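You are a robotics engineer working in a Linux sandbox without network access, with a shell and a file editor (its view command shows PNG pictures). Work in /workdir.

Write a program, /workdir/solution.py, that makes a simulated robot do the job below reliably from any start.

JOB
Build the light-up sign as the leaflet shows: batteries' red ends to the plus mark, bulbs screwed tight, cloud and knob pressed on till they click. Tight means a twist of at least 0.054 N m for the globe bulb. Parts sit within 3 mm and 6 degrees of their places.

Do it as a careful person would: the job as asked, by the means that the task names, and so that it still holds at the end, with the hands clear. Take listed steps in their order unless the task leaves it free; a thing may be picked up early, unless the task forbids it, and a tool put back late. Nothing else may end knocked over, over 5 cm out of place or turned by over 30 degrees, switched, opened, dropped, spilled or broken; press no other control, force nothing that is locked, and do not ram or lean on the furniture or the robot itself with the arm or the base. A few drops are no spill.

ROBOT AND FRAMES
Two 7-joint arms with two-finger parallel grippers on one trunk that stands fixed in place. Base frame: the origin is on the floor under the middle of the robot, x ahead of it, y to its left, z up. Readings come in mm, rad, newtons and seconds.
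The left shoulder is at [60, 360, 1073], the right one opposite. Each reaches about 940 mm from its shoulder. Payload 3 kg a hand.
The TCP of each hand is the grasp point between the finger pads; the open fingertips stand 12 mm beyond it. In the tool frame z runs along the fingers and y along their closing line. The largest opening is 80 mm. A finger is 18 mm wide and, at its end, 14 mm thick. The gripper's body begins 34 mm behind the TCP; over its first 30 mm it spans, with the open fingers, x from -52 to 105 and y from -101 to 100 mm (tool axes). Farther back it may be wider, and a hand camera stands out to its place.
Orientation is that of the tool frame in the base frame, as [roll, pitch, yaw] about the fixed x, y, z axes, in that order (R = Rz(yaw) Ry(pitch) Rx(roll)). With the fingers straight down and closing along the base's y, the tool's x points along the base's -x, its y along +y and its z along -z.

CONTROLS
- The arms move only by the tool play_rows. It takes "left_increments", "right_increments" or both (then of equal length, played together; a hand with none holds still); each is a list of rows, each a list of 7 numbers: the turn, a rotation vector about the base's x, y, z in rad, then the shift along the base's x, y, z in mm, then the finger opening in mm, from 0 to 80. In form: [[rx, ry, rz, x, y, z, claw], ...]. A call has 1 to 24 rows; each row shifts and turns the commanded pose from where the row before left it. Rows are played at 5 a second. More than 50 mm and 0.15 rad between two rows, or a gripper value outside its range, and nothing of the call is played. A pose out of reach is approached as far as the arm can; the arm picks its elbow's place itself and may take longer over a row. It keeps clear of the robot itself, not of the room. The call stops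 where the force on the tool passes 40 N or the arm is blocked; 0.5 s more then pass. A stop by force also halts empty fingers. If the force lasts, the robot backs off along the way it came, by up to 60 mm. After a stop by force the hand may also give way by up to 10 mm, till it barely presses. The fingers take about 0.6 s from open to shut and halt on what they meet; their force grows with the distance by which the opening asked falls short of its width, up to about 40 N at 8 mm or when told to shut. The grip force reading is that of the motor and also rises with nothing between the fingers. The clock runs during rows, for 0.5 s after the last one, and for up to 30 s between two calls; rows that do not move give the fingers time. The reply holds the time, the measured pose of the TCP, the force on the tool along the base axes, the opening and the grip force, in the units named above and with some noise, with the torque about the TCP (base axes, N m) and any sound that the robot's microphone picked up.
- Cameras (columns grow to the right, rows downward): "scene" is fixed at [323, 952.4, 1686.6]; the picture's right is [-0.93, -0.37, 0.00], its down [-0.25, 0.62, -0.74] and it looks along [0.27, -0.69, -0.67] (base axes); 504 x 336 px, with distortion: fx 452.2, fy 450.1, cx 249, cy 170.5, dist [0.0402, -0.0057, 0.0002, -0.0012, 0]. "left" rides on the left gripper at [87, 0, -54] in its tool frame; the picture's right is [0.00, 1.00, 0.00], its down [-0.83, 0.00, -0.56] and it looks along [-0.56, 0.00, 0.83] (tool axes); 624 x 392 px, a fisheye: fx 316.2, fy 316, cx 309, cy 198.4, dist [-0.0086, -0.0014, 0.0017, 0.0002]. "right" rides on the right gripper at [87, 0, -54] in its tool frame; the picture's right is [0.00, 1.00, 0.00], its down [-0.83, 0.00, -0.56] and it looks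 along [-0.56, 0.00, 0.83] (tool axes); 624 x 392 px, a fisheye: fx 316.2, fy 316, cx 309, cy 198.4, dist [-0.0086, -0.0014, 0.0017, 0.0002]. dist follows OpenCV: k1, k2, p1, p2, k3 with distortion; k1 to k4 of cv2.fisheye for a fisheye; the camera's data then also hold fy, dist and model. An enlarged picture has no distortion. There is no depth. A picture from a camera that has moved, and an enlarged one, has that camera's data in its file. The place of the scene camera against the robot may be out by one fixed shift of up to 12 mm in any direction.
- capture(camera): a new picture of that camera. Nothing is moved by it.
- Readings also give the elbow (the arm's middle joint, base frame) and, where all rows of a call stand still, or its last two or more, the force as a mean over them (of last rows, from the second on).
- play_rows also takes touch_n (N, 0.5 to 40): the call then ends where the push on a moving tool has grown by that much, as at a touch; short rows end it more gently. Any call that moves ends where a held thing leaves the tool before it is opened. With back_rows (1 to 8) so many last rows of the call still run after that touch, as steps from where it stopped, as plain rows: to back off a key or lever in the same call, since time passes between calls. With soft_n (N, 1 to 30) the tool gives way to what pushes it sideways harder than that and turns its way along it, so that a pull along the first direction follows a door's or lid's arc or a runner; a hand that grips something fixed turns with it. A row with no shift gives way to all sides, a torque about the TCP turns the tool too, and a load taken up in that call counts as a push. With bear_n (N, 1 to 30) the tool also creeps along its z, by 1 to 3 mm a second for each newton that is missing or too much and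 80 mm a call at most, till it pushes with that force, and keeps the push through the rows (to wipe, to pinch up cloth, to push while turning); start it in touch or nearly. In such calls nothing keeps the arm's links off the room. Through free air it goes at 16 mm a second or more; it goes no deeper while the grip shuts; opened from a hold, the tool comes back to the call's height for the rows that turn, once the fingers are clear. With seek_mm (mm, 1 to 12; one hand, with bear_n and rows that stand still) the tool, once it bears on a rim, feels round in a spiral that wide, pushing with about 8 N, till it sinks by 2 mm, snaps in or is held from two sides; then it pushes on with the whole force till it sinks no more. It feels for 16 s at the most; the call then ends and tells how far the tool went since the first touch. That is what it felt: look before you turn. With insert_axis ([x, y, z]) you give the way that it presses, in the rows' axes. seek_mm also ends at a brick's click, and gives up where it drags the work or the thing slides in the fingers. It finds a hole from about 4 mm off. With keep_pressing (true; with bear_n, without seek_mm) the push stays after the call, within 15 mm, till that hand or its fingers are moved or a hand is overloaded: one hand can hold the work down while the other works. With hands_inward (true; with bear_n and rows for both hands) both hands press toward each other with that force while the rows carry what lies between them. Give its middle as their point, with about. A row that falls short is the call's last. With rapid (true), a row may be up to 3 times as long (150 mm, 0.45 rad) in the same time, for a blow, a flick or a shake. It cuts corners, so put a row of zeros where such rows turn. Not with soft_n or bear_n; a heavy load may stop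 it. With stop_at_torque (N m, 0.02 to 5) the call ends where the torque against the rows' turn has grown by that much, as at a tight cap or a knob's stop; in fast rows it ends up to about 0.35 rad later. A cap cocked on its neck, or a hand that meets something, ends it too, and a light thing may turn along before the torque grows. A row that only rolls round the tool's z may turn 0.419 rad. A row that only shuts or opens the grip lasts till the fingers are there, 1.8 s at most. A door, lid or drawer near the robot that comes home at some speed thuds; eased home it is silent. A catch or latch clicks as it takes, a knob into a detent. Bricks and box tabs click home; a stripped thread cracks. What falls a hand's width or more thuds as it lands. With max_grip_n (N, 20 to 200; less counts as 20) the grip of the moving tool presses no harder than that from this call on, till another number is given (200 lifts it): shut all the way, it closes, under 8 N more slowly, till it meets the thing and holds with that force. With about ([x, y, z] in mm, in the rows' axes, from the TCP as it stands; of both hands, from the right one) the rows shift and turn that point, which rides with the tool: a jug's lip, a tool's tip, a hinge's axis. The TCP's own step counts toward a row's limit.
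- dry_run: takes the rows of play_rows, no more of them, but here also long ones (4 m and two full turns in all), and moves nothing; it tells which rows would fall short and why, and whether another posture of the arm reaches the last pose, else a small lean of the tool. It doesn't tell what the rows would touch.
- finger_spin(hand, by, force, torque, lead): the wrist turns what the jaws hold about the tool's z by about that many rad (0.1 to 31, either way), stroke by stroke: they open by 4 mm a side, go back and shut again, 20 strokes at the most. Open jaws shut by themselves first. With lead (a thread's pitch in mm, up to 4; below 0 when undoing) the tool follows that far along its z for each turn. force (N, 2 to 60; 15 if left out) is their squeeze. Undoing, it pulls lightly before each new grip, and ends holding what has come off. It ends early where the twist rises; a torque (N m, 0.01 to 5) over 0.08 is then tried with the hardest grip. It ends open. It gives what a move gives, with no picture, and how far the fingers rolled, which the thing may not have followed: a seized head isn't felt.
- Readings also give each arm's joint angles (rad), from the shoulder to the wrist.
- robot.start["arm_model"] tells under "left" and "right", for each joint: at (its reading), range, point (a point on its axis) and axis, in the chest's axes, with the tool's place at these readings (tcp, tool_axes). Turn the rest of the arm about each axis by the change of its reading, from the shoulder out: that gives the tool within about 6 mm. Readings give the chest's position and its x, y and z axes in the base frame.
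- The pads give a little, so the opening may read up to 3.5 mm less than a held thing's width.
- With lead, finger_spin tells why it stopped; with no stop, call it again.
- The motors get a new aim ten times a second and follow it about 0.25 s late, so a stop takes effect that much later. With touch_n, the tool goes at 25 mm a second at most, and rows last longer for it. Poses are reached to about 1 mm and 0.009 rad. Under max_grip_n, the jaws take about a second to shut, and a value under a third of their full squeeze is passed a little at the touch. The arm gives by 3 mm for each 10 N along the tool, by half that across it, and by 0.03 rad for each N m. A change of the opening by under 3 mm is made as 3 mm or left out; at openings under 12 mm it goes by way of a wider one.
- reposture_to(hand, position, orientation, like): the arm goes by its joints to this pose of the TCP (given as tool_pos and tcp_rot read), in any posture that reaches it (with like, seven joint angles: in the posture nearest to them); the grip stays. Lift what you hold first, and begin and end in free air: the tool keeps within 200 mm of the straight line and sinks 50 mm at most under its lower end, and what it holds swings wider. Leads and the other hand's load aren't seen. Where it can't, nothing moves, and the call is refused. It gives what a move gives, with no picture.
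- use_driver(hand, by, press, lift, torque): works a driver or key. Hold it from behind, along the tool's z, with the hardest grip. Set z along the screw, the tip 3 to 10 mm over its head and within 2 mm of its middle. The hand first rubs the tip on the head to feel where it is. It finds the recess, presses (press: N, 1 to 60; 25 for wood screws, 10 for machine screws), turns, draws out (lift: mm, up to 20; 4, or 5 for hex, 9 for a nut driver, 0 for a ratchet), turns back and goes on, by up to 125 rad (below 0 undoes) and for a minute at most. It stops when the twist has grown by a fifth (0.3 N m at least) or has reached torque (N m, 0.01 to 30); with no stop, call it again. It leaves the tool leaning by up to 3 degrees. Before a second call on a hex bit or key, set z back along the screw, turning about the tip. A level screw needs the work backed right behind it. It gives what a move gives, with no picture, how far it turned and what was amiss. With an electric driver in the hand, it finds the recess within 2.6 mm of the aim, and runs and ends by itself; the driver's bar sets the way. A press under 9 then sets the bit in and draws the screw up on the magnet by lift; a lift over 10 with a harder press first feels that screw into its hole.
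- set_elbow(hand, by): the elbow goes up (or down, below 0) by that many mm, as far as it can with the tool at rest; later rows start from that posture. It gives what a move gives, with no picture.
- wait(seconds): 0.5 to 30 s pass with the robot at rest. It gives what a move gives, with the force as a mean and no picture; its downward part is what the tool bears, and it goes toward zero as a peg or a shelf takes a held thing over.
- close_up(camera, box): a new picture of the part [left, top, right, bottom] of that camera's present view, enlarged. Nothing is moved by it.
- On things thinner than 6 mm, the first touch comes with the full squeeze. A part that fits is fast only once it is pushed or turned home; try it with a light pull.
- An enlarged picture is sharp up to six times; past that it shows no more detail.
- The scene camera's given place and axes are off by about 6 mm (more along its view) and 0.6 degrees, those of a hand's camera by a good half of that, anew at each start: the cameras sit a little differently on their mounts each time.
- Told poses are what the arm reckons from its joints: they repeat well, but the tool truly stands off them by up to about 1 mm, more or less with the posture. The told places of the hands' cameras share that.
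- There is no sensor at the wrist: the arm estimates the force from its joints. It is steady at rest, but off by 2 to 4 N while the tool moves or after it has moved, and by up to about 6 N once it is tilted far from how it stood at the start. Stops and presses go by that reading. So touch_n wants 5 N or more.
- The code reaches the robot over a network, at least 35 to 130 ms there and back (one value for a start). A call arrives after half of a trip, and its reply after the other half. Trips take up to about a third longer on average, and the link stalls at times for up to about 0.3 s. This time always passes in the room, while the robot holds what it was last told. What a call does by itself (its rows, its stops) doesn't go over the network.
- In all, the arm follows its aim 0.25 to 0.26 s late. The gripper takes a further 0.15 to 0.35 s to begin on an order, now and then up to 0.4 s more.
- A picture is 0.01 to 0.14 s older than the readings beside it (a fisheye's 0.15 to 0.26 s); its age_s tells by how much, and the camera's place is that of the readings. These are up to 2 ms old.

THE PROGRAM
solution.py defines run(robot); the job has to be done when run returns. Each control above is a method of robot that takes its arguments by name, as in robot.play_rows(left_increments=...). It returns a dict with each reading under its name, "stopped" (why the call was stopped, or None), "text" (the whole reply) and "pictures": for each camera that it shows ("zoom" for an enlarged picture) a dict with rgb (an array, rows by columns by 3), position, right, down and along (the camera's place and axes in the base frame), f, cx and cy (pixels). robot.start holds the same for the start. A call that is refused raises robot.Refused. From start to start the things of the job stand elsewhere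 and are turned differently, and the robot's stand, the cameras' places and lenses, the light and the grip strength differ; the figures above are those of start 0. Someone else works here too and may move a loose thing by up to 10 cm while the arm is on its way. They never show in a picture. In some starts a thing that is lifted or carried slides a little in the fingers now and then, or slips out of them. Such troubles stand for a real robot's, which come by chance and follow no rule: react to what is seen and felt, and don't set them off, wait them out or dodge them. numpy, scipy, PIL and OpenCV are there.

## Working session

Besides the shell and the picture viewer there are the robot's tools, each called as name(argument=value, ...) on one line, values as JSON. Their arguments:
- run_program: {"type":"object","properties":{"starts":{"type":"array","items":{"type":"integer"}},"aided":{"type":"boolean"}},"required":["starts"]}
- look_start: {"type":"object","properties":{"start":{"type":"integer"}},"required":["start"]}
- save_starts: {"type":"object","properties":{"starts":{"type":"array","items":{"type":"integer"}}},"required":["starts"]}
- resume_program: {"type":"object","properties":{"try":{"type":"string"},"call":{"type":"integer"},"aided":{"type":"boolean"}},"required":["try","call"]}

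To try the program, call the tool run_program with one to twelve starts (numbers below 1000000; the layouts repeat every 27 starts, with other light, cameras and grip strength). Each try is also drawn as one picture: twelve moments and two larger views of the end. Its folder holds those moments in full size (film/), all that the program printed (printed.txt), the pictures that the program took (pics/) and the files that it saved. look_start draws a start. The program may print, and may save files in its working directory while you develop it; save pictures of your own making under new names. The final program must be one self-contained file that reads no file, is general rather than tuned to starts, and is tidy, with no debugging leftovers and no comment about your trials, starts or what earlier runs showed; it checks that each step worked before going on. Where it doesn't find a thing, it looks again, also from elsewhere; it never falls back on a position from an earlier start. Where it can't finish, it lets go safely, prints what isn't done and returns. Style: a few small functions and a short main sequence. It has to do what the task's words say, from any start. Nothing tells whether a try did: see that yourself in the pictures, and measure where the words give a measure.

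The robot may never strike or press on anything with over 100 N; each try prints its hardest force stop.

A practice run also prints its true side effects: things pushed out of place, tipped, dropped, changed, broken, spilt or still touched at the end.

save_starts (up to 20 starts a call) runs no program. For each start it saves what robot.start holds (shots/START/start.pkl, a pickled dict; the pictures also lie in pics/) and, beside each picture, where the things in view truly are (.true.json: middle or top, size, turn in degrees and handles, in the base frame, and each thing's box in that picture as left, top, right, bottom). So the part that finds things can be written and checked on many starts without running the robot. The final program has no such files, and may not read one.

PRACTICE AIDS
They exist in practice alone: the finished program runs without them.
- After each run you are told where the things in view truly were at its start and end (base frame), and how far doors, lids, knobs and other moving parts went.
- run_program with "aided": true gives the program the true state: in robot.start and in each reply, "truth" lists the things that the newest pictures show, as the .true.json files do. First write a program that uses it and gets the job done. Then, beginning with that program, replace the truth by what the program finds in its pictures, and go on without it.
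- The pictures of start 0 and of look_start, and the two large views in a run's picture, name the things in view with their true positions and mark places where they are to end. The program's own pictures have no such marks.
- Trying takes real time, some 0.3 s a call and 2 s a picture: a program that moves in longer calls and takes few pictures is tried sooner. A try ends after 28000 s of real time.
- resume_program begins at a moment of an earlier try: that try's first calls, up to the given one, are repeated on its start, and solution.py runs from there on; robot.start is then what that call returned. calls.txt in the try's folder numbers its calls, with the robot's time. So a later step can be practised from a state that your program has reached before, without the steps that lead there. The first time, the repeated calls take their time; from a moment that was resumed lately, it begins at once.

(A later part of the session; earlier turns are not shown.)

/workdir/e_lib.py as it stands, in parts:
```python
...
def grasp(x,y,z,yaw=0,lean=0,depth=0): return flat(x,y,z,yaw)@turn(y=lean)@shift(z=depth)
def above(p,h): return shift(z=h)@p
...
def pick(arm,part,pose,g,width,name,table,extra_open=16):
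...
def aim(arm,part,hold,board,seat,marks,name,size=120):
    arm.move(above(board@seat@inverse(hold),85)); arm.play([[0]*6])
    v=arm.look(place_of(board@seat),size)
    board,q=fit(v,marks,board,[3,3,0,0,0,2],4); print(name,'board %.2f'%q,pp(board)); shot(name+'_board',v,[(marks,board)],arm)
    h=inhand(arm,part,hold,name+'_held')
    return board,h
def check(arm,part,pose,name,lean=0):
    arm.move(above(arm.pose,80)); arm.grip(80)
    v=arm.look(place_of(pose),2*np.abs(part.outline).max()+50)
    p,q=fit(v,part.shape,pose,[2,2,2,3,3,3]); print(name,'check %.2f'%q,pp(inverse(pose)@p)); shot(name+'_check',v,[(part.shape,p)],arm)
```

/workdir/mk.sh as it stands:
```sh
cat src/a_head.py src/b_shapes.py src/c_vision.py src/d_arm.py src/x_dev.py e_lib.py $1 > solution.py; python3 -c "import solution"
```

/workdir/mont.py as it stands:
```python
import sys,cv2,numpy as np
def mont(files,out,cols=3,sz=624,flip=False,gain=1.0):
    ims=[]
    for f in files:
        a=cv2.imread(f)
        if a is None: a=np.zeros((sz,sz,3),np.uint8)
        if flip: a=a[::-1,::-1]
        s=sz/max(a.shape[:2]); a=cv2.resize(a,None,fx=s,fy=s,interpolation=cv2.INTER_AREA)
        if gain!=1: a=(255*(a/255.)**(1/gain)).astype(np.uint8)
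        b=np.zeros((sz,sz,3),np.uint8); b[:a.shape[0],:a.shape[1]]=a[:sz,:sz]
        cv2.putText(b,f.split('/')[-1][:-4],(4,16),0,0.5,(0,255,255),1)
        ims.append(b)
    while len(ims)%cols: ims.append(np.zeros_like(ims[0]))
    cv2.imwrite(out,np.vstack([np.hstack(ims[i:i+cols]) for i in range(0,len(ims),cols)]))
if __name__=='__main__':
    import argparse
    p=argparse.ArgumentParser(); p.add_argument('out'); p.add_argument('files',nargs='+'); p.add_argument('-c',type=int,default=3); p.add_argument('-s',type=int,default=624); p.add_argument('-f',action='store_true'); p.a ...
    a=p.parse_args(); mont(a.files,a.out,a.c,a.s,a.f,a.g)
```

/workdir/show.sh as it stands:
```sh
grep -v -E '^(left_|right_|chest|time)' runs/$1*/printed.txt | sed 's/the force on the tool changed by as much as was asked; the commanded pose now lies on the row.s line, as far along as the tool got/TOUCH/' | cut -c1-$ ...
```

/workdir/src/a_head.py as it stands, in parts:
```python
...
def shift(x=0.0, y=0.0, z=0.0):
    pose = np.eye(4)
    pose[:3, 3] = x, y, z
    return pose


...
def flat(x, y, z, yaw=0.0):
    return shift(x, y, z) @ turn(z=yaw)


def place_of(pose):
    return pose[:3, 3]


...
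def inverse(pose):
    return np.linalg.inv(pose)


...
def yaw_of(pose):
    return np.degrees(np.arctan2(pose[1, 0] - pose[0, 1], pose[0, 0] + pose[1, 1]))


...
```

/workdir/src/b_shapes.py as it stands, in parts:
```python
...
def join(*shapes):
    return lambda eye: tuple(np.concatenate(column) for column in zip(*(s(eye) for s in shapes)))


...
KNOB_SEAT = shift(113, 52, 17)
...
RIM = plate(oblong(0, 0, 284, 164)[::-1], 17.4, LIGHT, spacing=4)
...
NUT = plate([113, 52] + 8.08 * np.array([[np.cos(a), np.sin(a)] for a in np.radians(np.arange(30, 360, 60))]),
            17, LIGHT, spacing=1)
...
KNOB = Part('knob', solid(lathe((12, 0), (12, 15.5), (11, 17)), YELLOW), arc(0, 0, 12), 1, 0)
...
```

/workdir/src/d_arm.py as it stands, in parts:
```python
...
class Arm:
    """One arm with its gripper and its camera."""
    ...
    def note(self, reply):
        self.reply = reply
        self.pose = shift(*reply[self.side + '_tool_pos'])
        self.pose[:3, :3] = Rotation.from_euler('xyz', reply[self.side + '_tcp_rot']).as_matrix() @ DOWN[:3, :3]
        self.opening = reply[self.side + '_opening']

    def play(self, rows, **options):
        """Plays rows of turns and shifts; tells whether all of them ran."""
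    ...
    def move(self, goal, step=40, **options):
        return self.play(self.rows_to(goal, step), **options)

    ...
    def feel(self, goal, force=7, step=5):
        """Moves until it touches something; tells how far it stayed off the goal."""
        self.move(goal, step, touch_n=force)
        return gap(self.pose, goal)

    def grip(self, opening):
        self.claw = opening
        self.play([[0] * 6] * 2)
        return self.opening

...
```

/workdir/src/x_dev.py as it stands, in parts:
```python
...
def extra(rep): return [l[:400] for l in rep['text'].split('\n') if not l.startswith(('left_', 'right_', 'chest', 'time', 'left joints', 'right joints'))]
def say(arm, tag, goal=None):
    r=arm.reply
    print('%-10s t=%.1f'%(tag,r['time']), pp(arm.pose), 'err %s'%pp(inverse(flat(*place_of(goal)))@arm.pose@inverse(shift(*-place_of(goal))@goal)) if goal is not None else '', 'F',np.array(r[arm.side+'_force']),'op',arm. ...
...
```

```bash
cd /workdir && ls runs/010_start2 runs/010_start2/pics | head -40 && sed -n '250,262p' runs/010_start2/calls.txt && head -3 runs/010_start2/printed.txt | cut -c1-600; python3 mont.py pics/m1.png runs/010_start2/00*.png runs/008_start2/042*.png -c 2 -s 624
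```

```text
runs/010_start2:
001_t.pkl
001_t.png
002_t.pkl
002_t.png
003_t.pkl
003_t.png
calls.txt
film
film.png
pics
printed.txt
solution.py

runs/010_start2/pics:
299_left.json
299_left.png
331_left.json
331_left.png
352_left.json
352_left.png
374_left.json
374_left.png
250 340.9 s play_rows
251 341.8 s play_rows
252 341.9 s close_up
253 345.1 s play_rows
254 345.2 s close_up
255 346.7 s play_rows
256 348.3 s play_rows
257 348.5 s close_up
258 349.8 s play_rows
259 418.9 s finger_spin
260 419.0 s capture
261 419.9 s play_rows
262 420.7 s play_rows
start yaw -119.62 z 800.0 [0.05, -0.25, -0.04] [-1.6, -0.6, -0.6] 0.1 ['fingers rolled: 15.568', 'strokes: 7', 'stopped: the twist at the wrist rose to the torque asked for']
free yaw -120.70 z 800.1 [0.08, -0.22, -0.02] [-1.7, -1.0, 0.1] 0.0 []
free yaw -122.02 z 800.2 [0.12, -0.12, 0.0] [-1.3, -1.3, 0.3] 0.0 []
```

View /workdir/pics/m1.png

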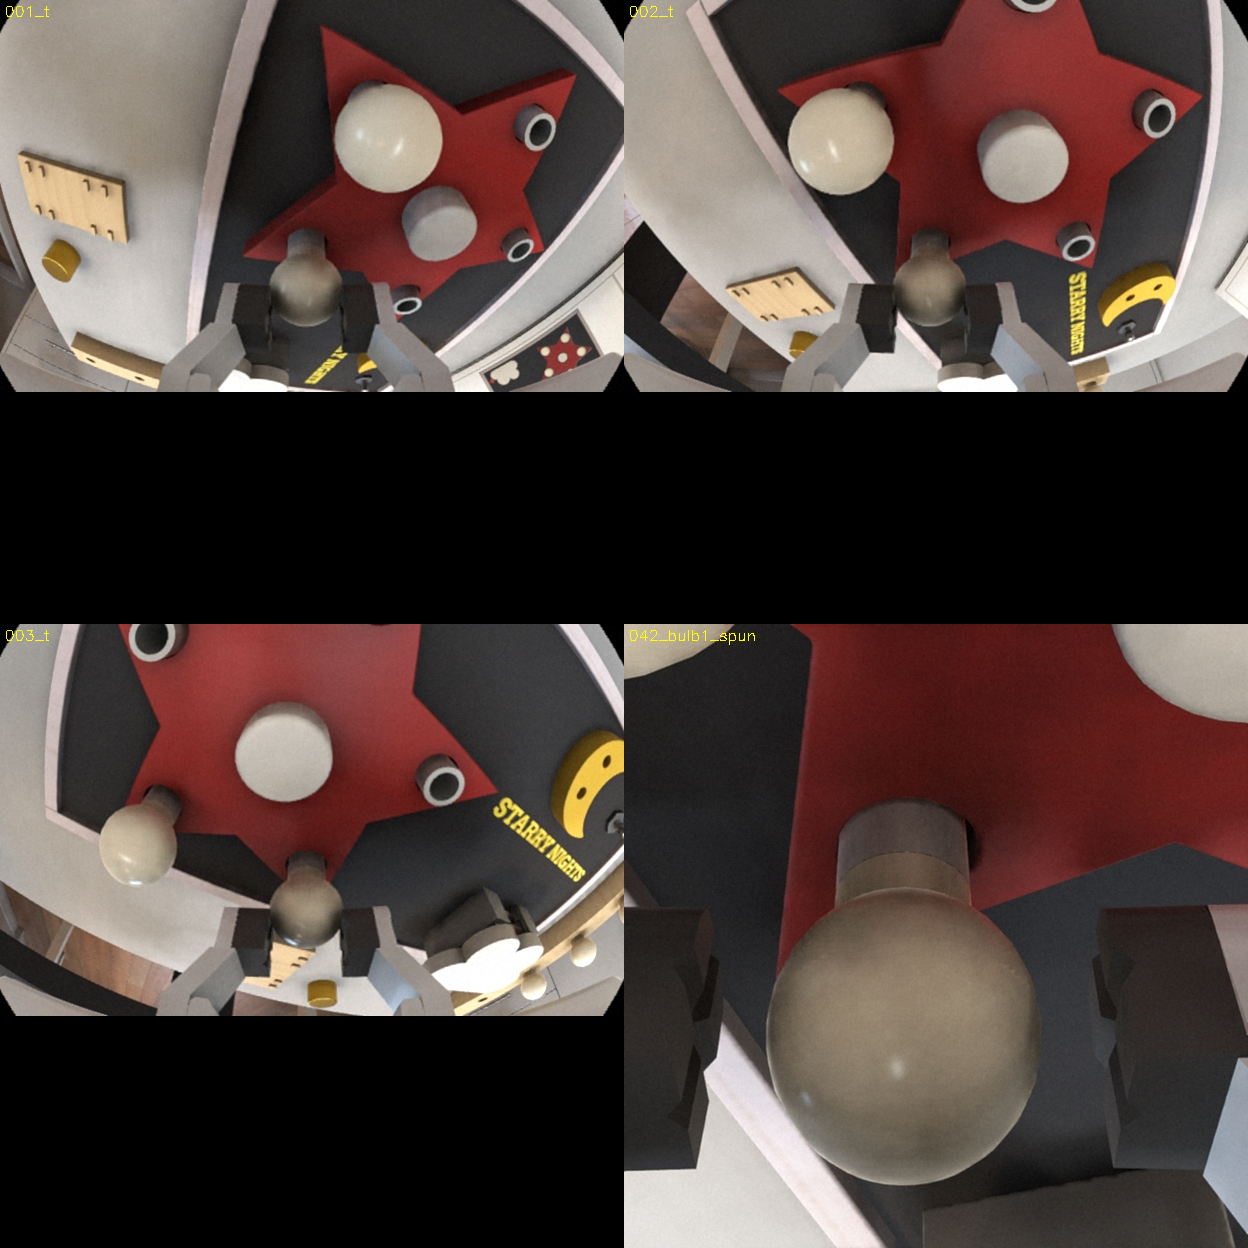

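```bash
cd /workdir && cat > e3.py <<'EOF'
def byaw(arm):
    r=arm.robot.close_up(camera='left',box=[250,250,370,370])
    return [(t['centre'],t['yaw']) for t in r['truth'] if 'globe' in t['name'] and np.linalg.norm(np.array(t['centre'][:2])-arm.pose[:2,3])<15]
def tq(arm,tag,pic=False): print(tag,'yaw %.2f'%yaw_of(arm.pose),'z %.1f'%arm.pose[2,3],'tz',arm.reply['left_ft_torque'][2],arm.reply['left_force'],arm.opening,extra(arm.reply), byaw(arm) if pic else '')
def run(robot):
    arm=Arm(robot,'left'); arm.mount=np.array([2.32,1.25,2.88,0,-0.02,0.21]); arm.claw=15
    table=739.79
    tq(arm,'start',1)
    arm.feel(above(arm.pose,-16),6,1); tq(arm,'in',1)
    arm.note(robot.finger_spin(hand='left',by=13.5,force=15,torque=0.07,lead=2)); arm.claw=arm.opening; tq(arm,'spin',1)
    arm.move(flat(*place_of(arm.pose),60)); arm.grip(0)
    hard=0
    for k in range(60):
        arm.play([[0,0,-0.06,0,0,0]]); tq(arm,'turn',k%3==0 or hard)
        if arm.reply['left_ft_torque'][2]>0.1 or hard: hard+=1
        if hard>10: break
    arm.grip(36); tq(arm,'open',1); arm.grip(0)
    for k in range(10):
        arm.play([[0,0,0.045,0,0,0]]); tq(arm,'undo',1)
    arm.grip(36)
    for t in (0.05,0.07,0.1,0.15,0.25):
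        arm.note(robot.finger_spin(hand='left',by=6,force=15,torque=t,lead=2)); arm.claw=arm.opening; tq(arm,'spin %.2f'%t,1)
    arm.move(above(arm.pose,80)); arm.move(flat(*place_of(arm.pose),0))
    print('ripple',end=' ')
    for k in range(25):
        arm.play([[0,0,-0.045,0,0,0]]); print(arm.reply['left_ft_torque'][2],end=' ')
    print()
    board=flat(766.9,85,table,-88.1)
    hold=pick(arm,KNOB,flat(584.6,20,table,-90),grasp(0,0,9,-90,20,9.5),24,'knob',table,8)
    board,h2=aim(arm,KNOB,hold,board,KNOB_SEAT,join(NUT,RIM),'knob')
    goal=board@KNOB_SEAT@inverse(hold); off=shift(-1.5,2,0)@goal
    arm.move(above(off,25)); arm.feel(above(off,14)); say(arm,'low',goal)
    arm.feel(above(off,-8),7,1); say(arm,'in',goal)
    arm.play([[0]*6]*3,bear_n=10,seek_mm=4,insert_axis=[0,0,-1]); say(arm,'seek',goal)
    for f in (10,15,20,25,30):
        arm.play([[0]*6]*8,bear_n=f,insert_axis=[0,0,-1]); say(arm,'bear%d'%f,goal)
    arm.grip(32); say(arm,'open',goal)
    check(arm,KNOB,board@KNOB_SEAT,'knob')
    arm.claw=0; top=board@KNOB_SEAT@grasp(0,0,17,-90,20,13)
    arm.move(above(top,25)); arm.feel(above(top,-8),7,1); say(arm,'touch',top)
    for f in (10,20,30):
        arm.play([[0]*6]*8,bear_n=f,insert_axis=[0,0,-1]); say(arm,'bear%d'%f,top)
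    arm.move(above(top,60))
EOF
sh mk.sh e3.py
```

```text
(no output)
```

resume_program(try="008_start2", call=218, aided=true)

```text
start 2: the program ran to its end; ended at 380 s after 143 calls; force stops 1, the hardest at 42 N; side effects: none; picture: runs/011_start2/film.png
truly, at the start (base frame, mm): sign board middle [766.0, 85.0, 757.0], turned -89.0 degrees; large star middle [795.0, 355.0, 751.0], turned -92.0 degrees; crescent moon middle [637.0, 379.0, 745.0], turned -107.0 degrees; globe bulb middle [581.0, -136.0, 767.0], turned -90.0 degrees; globe bulb middle [636.0, -136.0, 767.0], turned -90.0 degrees; globe bulb middle [691.0, -136.0, 767.0], turned -90.0 degrees; globe bulb middle [746.0, -137.0, 767.0], turned -90.0 degrees; globe bulb middle [801.0, -137.0, 767.0], turned -90.0 degrees; small battery middle [578.0, 75.0, 751.0], turned -87.0 degrees; small battery middle [620.0, 77.0, 751.0], turned -87.0 degrees; cloud cover middle [599.0, 206.0, 747.0], turned -76.0 degrees; dimmer knob middle [584.0, 20.0, 748.0], turned -54.0 degrees; bulb holder middle [691.0, -136.0, 749.0], turned -90.0 degrees; battery rest middle [599.0, 76.0, 744.0], turned -87.0 degrees
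truly, at the end (base frame, mm): sign board middle [769.0, 84.0, 757.0], turned -88.0 degrees; large star middle [769.0, 144.0, 765.0], turned -88.0 degrees; crescent moon middle [823.0, 25.0, 759.0], turned -90.0 degrees; globe bulb middle [581.0, -136.0, 767.0], turned -90.0 degrees; globe bulb middle [636.0, -136.0, 767.0], turned -90.0 degrees; globe bulb middle [691.0, -136.0, 767.0], turned -90.0 degrees; globe bulb middle [746.0, -137.0, 767.0], turned -90.0 degrees; globe bulb middle [801.0, -137.0, 767.0], turned -90.0 degrees; cloud cover middle [722.0, -5.0, 780.0], turned -89.0 degrees; dimmer knob middle [824.0, -28.0, 766.0], turned -57.0 degrees; bulb holder middle [691.0, -136.0, 749.0], turned -90.0 degrees; battery rest middle [599.0, 76.0, 744.0], turned -87.0 degrees; leaflet middle [1070.0, 124.0, 873.0], turned -103.0 degrees
the tool got"]
seek       t=348.9 [818.8 -26.  775.7] [   0.34  -19.88 -178.92] err [-0.23  0.53  1.2 ] [-0.33 -0.01 -0.36] F [-1.4  0.2  2.5] op 23.1 gf 27.3 ['the left tool went since the first touch: [0.3, -1.2, -9.7]', 'stopped in row 3 (left hand): it sank and bears again, or is held from two sides; the commanded pose is now the measured one']
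bear10     t=351.1 [819.3 -26.3 775.6] [   0.4   -19.99 -178.8 ] err [0.27 0.23 1.1 ] [-0.32 -0.12 -0.24] F [-9.2  4.3  9.7] op 23.1 gf 26.8 []
bear15     t=353.4 [819.9 -26.6 775.7] [   0.33  -20.22 -178.81] err [ 0.87 -0.07  1.2 ] [-0.38 -0.35 -0.26] F [-11.2   5.1  14.1] op 23.1 gf 27.4 []
bear20     t=355.6 [821.  -26.8 773.9] [   0.22  -20.63 -178.83] err [ 1.97 -0.27 -0.6 ] [-0.48 -0.75 -0.31] F [-7.3  3.4 18. ] op 23.1 gf 27.9 []
bear25     t=357.0 [821.7 -26.7 770.5] [  -0.02  -20.92 -178.77] err [ 2.67 -0.17 -4.  ] [-0.74 -1.05 -0.29] F [-2.5  1.6 22.3] op 23.3 gf 28.3 ['left hand out of reach, approached as far as the arm can: row 4 (row 4: the arm is stretched; short by 0.0 mm and 0.0 rad)']
bear30     t=358.5 [821.3 -26.5 769.2] [   0.    -21.09 -178.72] err [ 2.27  0.03 -5.3 ] [-0.74 -1.22 -0.24] F [-7.6  5.2 29.2] op 23.3 gf 27.8 ['left hand out of reach, approached as far as the arm can: row 4 (row 4: the arm is stretched; short by 0.0 mm and 0.0 rad)', 'heard: snap']
open       t=360.9 [822.7 -25.7 769.1] [   0.16  -21.09 -178.58] err [ 3.67  0.83 -5.4 ] [-0.63 -1.22 -0.08] F [-0.2  1.2  1.6] op 32.1 gf 0.0 []
knob check 0.94 [ 1.12  1.14 -0.49] [ 1.63 -0.13  0.31]
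touch      t=372.6 [818.1 -26.9 789.1] [   0.34  -19.94 -178.92] err [ 0.03 -0.2   3.09] [-0.03  0.06 -0.25] F [-0.7 -0.4  1.3] op 0.0 gf 23.2 ["stopped in row 4 (left hand): the force on the tool changed by as much as was asked; the commanded pose now lies on the row's line, as far along as the tool got"]
bear10     t=374.9 [818.5 -27.  789. ] [   0.34  -19.94 -178.92] err [ 0.43 -0.3   2.99] [-0.03  0.06 -0.25] F [-7.   3.4 10.5] op 0.0 gf 23.1 []
bear20     t=377.1 [818.7 -27.1 789. ] [   0.33  -19.94 -178.81] err [ 0.63 -0.4   2.99] [-0.09  0.06 -0.15] F [-13.7   5.4  19.5] op 0.0 gf 23.9 []
bear30     t=378.5 [820.2 -27.2 788.9] [   0.38  -19.94 -178.8 ] err [ 2.13 -0.5   2.89] [-0.03  0.06 -0.14] F [-0.1 -2.1  1.7] op 8.8 gf 2.0 ['stops so far: 1, the hardest at 42 N', 'stopped in row 4 (left hand): the force on the tool passed its limit at 42 N (the readings are from after the stop); the commanded pose is now the measured one']
```

```bash
cd /workdir && sh show.sh 011 400 | head -75
```

```text
start yaw 0.61 z 821.7 tz -0.01 [-1.4, -0.6, 0.2] 15.0 [] []
in yaw 0.61 z 806.0 tz 0.05 [-0.6, 0.1, 2.5] 15.0 [] []
spin yaw 0.61 z 806.1 tz 0.04 [-0.6, -0.1, 2.5] 0.0 ['fingers rolled: 0.0', 'strokes: 0', 'stopped: the jaws are shut, and hold nothing'] []
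turn yaw 56.47 z 805.7 tz -0.02 [-1.5, 0.9, -0.2] 0.0 [] []
turn yaw 53.20 z 805.8 tz 0.06 [-1.7, 1.1, 0.0] 0.0 [] 
turn yaw 49.37 z 805.7 tz 0.04 [-0.5, 0.0, 0.3] 0.0 [] 
turn yaw 46.10 z 805.8 tz 0.05 [-1.6, -0.2, 0.4] 0.0 [] []
turn yaw 42.60 z 805.7 tz -0.01 [-0.2, 0.7, 0.8] 0.0 [] 
turn yaw 39.28 z 805.7 tz -0.03 [-0.5, 0.0, 1.0] 0.0 [] 
turn yaw 35.61 z 805.7 tz -0.06 [-0.7, -0.7, 0.3] 0.0 [] []
turn yaw 32.52 z 805.7 tz -0.15 [-0.6, -0.3, 0.1] 0.0 [] 
turn yaw 28.80 z 805.9 tz -0.04 [-1.1, -1.1, -0.2] 0.0 [] 
turn yaw 25.42 z 805.8 tz 0.04 [-1.0, -0.7, 0.2] 0.0 [] []
turn yaw 22.21 z 805.8 tz 0.11 [-1.1, -1.3, 0.5] 0.0 [] 
turn yaw 18.60 z 805.9 tz -0.06 [-1.2, -0.9, -0.5] 0.0 [] []
turn yaw 15.27 z 806.0 tz -0.08 [-0.5, -0.8, -0.2] 0.0 [] []
turn yaw 11.49 z 806.2 tz -0.01 [-0.4, -0.4, -0.7] 0.0 [] []
turn yaw 8.40 z 806.2 tz -0.06 [-1.3, -0.7, 0.0] 0.0 [] []
turn yaw 4.90 z 806.3 tz -0.09 [-0.3, -0.9, 0.3] 0.0 [] []
turn yaw 1.47 z 806.4 tz -0.02 [0.0, -0.6, 1.0] 0.0 [] []
turn yaw -2.21 z 806.4 tz -0.02 [0.6, -0.5, 0.1] 0.0 [] []
turn yaw -5.71 z 806.5 tz -0.02 [-0.3, -0.3, -0.2] 0.0 [] []
turn yaw -8.97 z 805.3 tz 0.11 [-0.7, -0.2, -0.4] 0.0 [] []
turn yaw -12.70 z 806.2 tz -0.01 [-0.9, 0.1, -0.6] 0.0 [] []
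open yaw -12.58 z 806.1 tz -0.01 [-0.9, 0.0, -0.6] 36.0 [] []
undo yaw -9.72 z 806.0 tz -0.03 [-1.0, -0.1, 0.5] 0.0 [] []
undo yaw -7.37 z 805.9 tz -0.03 [-1.2, -0.7, 0.8] 0.0 [] []
undo yaw -4.67 z 806.0 tz 0.05 [-1.8, 0.0, 0.4] 0.0 [] []
undo yaw -1.98 z 806.0 tz 0.14 [-1.2, 0.0, 1.3] 0.0 [] []
undo yaw 0.61 z 805.9 tz 0.04 [-1.4, 0.6, 0.9] 0.0 [] []
undo yaw 3.01 z 806.3 tz -0.1 [-0.9, -0.2, 0.5] 0.0 [] []
undo yaw 5.59 z 806.2 tz -0.15 [-0.5, -0.2, 1.3] 0.0 [] []
undo yaw 8.28 z 806.2 tz -0.08 [-0.3, 0.0, 1.4] 0.0 [] []
undo yaw 10.92 z 806.2 tz 0.0 [0.1, -0.4, 0.7] 0.0 [] []
undo yaw 13.50 z 806.5 tz 0.01 [-0.2, -0.3, 1.1] 0.0 [] []
spin 0.05 yaw 13.56 z 806.3 tz 0.0 [-0.2, -0.2, 0.8] 0.0 ['fingers rolled: 0.0', 'strokes: 0', 'stopped: the jaws are shut, and hold nothing'] []
spin 0.07 yaw 13.56 z 806.3 tz 0.0 [-0.2, -0.1, 0.8] 0.0 ['fingers rolled: 0.0', 'strokes: 0', 'stopped: the jaws are shut, and hold nothing'] []
spin 0.10 yaw 13.56 z 806.3 tz 0.0 [-0.3, -0.1, 0.9] 0.0 ['fingers rolled: 0.0', 'strokes: 0', 'stopped: the jaws are shut, and hold nothing'] []
spin 0.15 yaw 13.50 z 806.3 tz 0.01 [-0.2, -0.1, 1.0] 0.0 ['fingers rolled: 0.0', 'strokes: 0', 'stopped: the jaws are shut, and hold nothing'] []
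spin 0.25 yaw 13.56 z 806.3 tz 0.01 [-0.1, -0.1, 1.0] 0.0 ['fingers rolled: 0.0', 'strokes: 0', 'stopped: the jaws are shut, and hold nothing'] []
ripple -0.02 -0.03 -0.04 0.03 -0.03 0.04 -0.09 -0.08 -0.02 0.08 0.06 -0.04 -0.08 -0.07 -0.08 -0.03 -0.06 -0.04 0.02 0.08 -0.02 -0.1 -0.13 0.03 0.04 
knob 0.85 0.75 [584.78  20.05 739.79] [  0.   0. -96.]
over       t=329.2 [581.5  20.3 792.5] [  -0.15  -20.   -179.86] err [-0.03  0.25 -0.22] [-0.19  0.    0.1 ] F [-0.2  0.5 -0.5] op 32.0 gf 0.2 []
down       t=331.2 [580.9  19.9 757.7] [  -0.17  -20.   -179.92] err [-0.63 -0.15 -0.02] [-0.19  0.    0.04] F [-1.4 -0.7  0.6] op 32.0 gf 0.2 []
settled    t=333.8 [581.1  20.5 757.4] [  -0.19  -20.   -179.98] err [-0.43  0.45 -0.32] [-0.19  0.   -0.01] F [-0.9 -0.6  1.3] op 32.0 gf 0.0 []
grip       t=335.0 [581.3  20.2 757.5] [   0.33  -19.88 -179.94] err [-0.23  0.15 -0.22] [0.3  0.12 0.11] F [-1.4 -0.5  1.5] op 23.1 gf 27.4 []
  inhand knob_gripped 0.82 d [0.37 0.05 0.1 ] [-0.66  0.13 -0.7 ]
lifted     t=337.5 [581.3  19.5 847.5] [  -0.03  -19.88 -179.84]  F [ 0.8 -0.1 -0.1] op 23.1 gf 27.7 []
knob board 0.94 [767.91  85.17 739.79] [  0.     0.   -88.67]
  inhand knob_held 0.74 d [-0.03 -0.2   0.29] [-0.85 -0.37 -0.09]
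low        t=343.3 [817.3 -24.7 787.8] [   0.55  -20.1  -178.99] err [-1.73  1.83 13.3 ] [-0.1  -0.23 -0.39] F [-1.  -0.3  1.1] op 23.1 gf 27.9 []
in         t=345.7 [818.1 -24.7 785.6] [   0.69  -19.99 -178.91] err [-0.93  1.83 11.1 ] [ 0.   -0.11 -0.3 ] F [-1.1 -0.3  0.6] op 23.1 gf 27.8 ["stopped in row 9 (left hand): TOUCH"]
seek       t=348.9 [818.8 -26.  775.7] [   0.34  -19.88 -178.92] err [-0.23  0.53  1.2 ] [-0.33 -0.01 -0.36] F [-1.4  0.2  2.5] op 23.1 gf 27.3 ['the left tool went since the first touch: [0.3, -1.2, -9.7]', 'stopped in row 3 (left hand): it sank and bears again, or is held from two sides; the commanded pose is now the measured one']
bear10     t=351.1 [819.3 -26.3 775.6] [   0.4   -19.99 -178.8 ] err [0.27 0.23 1.1 ] [-0.32 -0.12 -0.24] F [-9.2  4.3  9.7] op 23.1 gf 26.8 []
bear15     t=353.4 [819.9 -26.6 775.7] [   0.33  -20.22 -178.81] err [ 0.87 -0.07  1.2 ] [-0.38 -0.35 -0.26] F [-11.2   5.1  14.1] op 23.1 gf 27.4 []
bear20     t=355.6 [821.  -26.8 773.9] [   0.22  -20.63 -178.83] err [ 1.97 -0.27 -0.6 ] [-0.48 -0.75 -0.31] F [-7.3  3.4 18. ] op 23.1 gf 27.9 []
bear25     t=357.0 [821.7 -26.7 770.5] [  -0.02  -20.92 -178.77] err [ 2.67 -0.17 -4.  ] [-0.74 -1.05 -0.29] F [-2.5  1.6 22.3] op 23.3 gf 28.3 ['left hand out of reach, approached as far as the arm can: row 4 (row 4: the arm is stretched; short by 0.0 mm and 0.0 rad)']
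bear30     t=358.5 [821.3 -26.5 769.2] [   0.    -21.09 -178.72] err [ 2.27  0.03 -5.3 ] [-0.74 -1.22 -0.24] F [-7.6  5.2 29.2] op 23.3 gf 27.8 ['left hand out of reach, approached as far as the arm can: row 4 (row 4: the arm is stretched; short by 0.0 mm and 0.0 rad)', 'heard: snap']
open       t=360.9 [822.7 -25.7 769.1] [   0.16  -21.09 -178.58] err [ 3.67  0.83 -5.4 ] [-0.63 -1.22 -0.08] F [-0.2  1.2  1.6] op 32.1 gf 0.0 []
knob check 0.94 [ 1.12  1.14 -0.49] [ 1.63 -0.13  0.31]
touch      t=372.6 [818.1 -26.9 789.1] [   0.34  -19.94 -178.92] err [ 0.03 -0.2   3.09] [-0.03  0.06 -0.25] F [-0.7 -0.4  1.3] op 0.0 gf 23.2 ["stopped in row 4 (left hand): TOUCH"]
bear10     t=374.9 [818.5 -27.  789. ] [   0.34  -19.94 -178.92] err [ 0.43 -0.3   2.99] [-0.03  0.06 -0.25] F [-7.   3.4 10.5] op 0.0 gf 23.1 []
bear20     t=377.1 [818.7 -27.1 789. ] [   0.33  -19.94 -178.81] err [ 0.63 -0.4   2.99] [-0.09  0.06 -0.15] F [-13.7   5.4  19.5] op 0.0 gf 23.9 []
bear30     t=378.5 [820.2 -27.2 788.9] [   0.38  -19.94 -178.8 ] err [ 2.13 -0.5   2.89] [-0.03  0.06 -0.14] F [-0.1 -2.1  1.7] op 8.8 gf 2.0 ['stops so far: 1, the hardest at 42 N', 'stopped in row 4 (left hand): the force on the tool passed its limit at 42 N (the readings are from after the stop); the commanded pose is now the measured one']
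```

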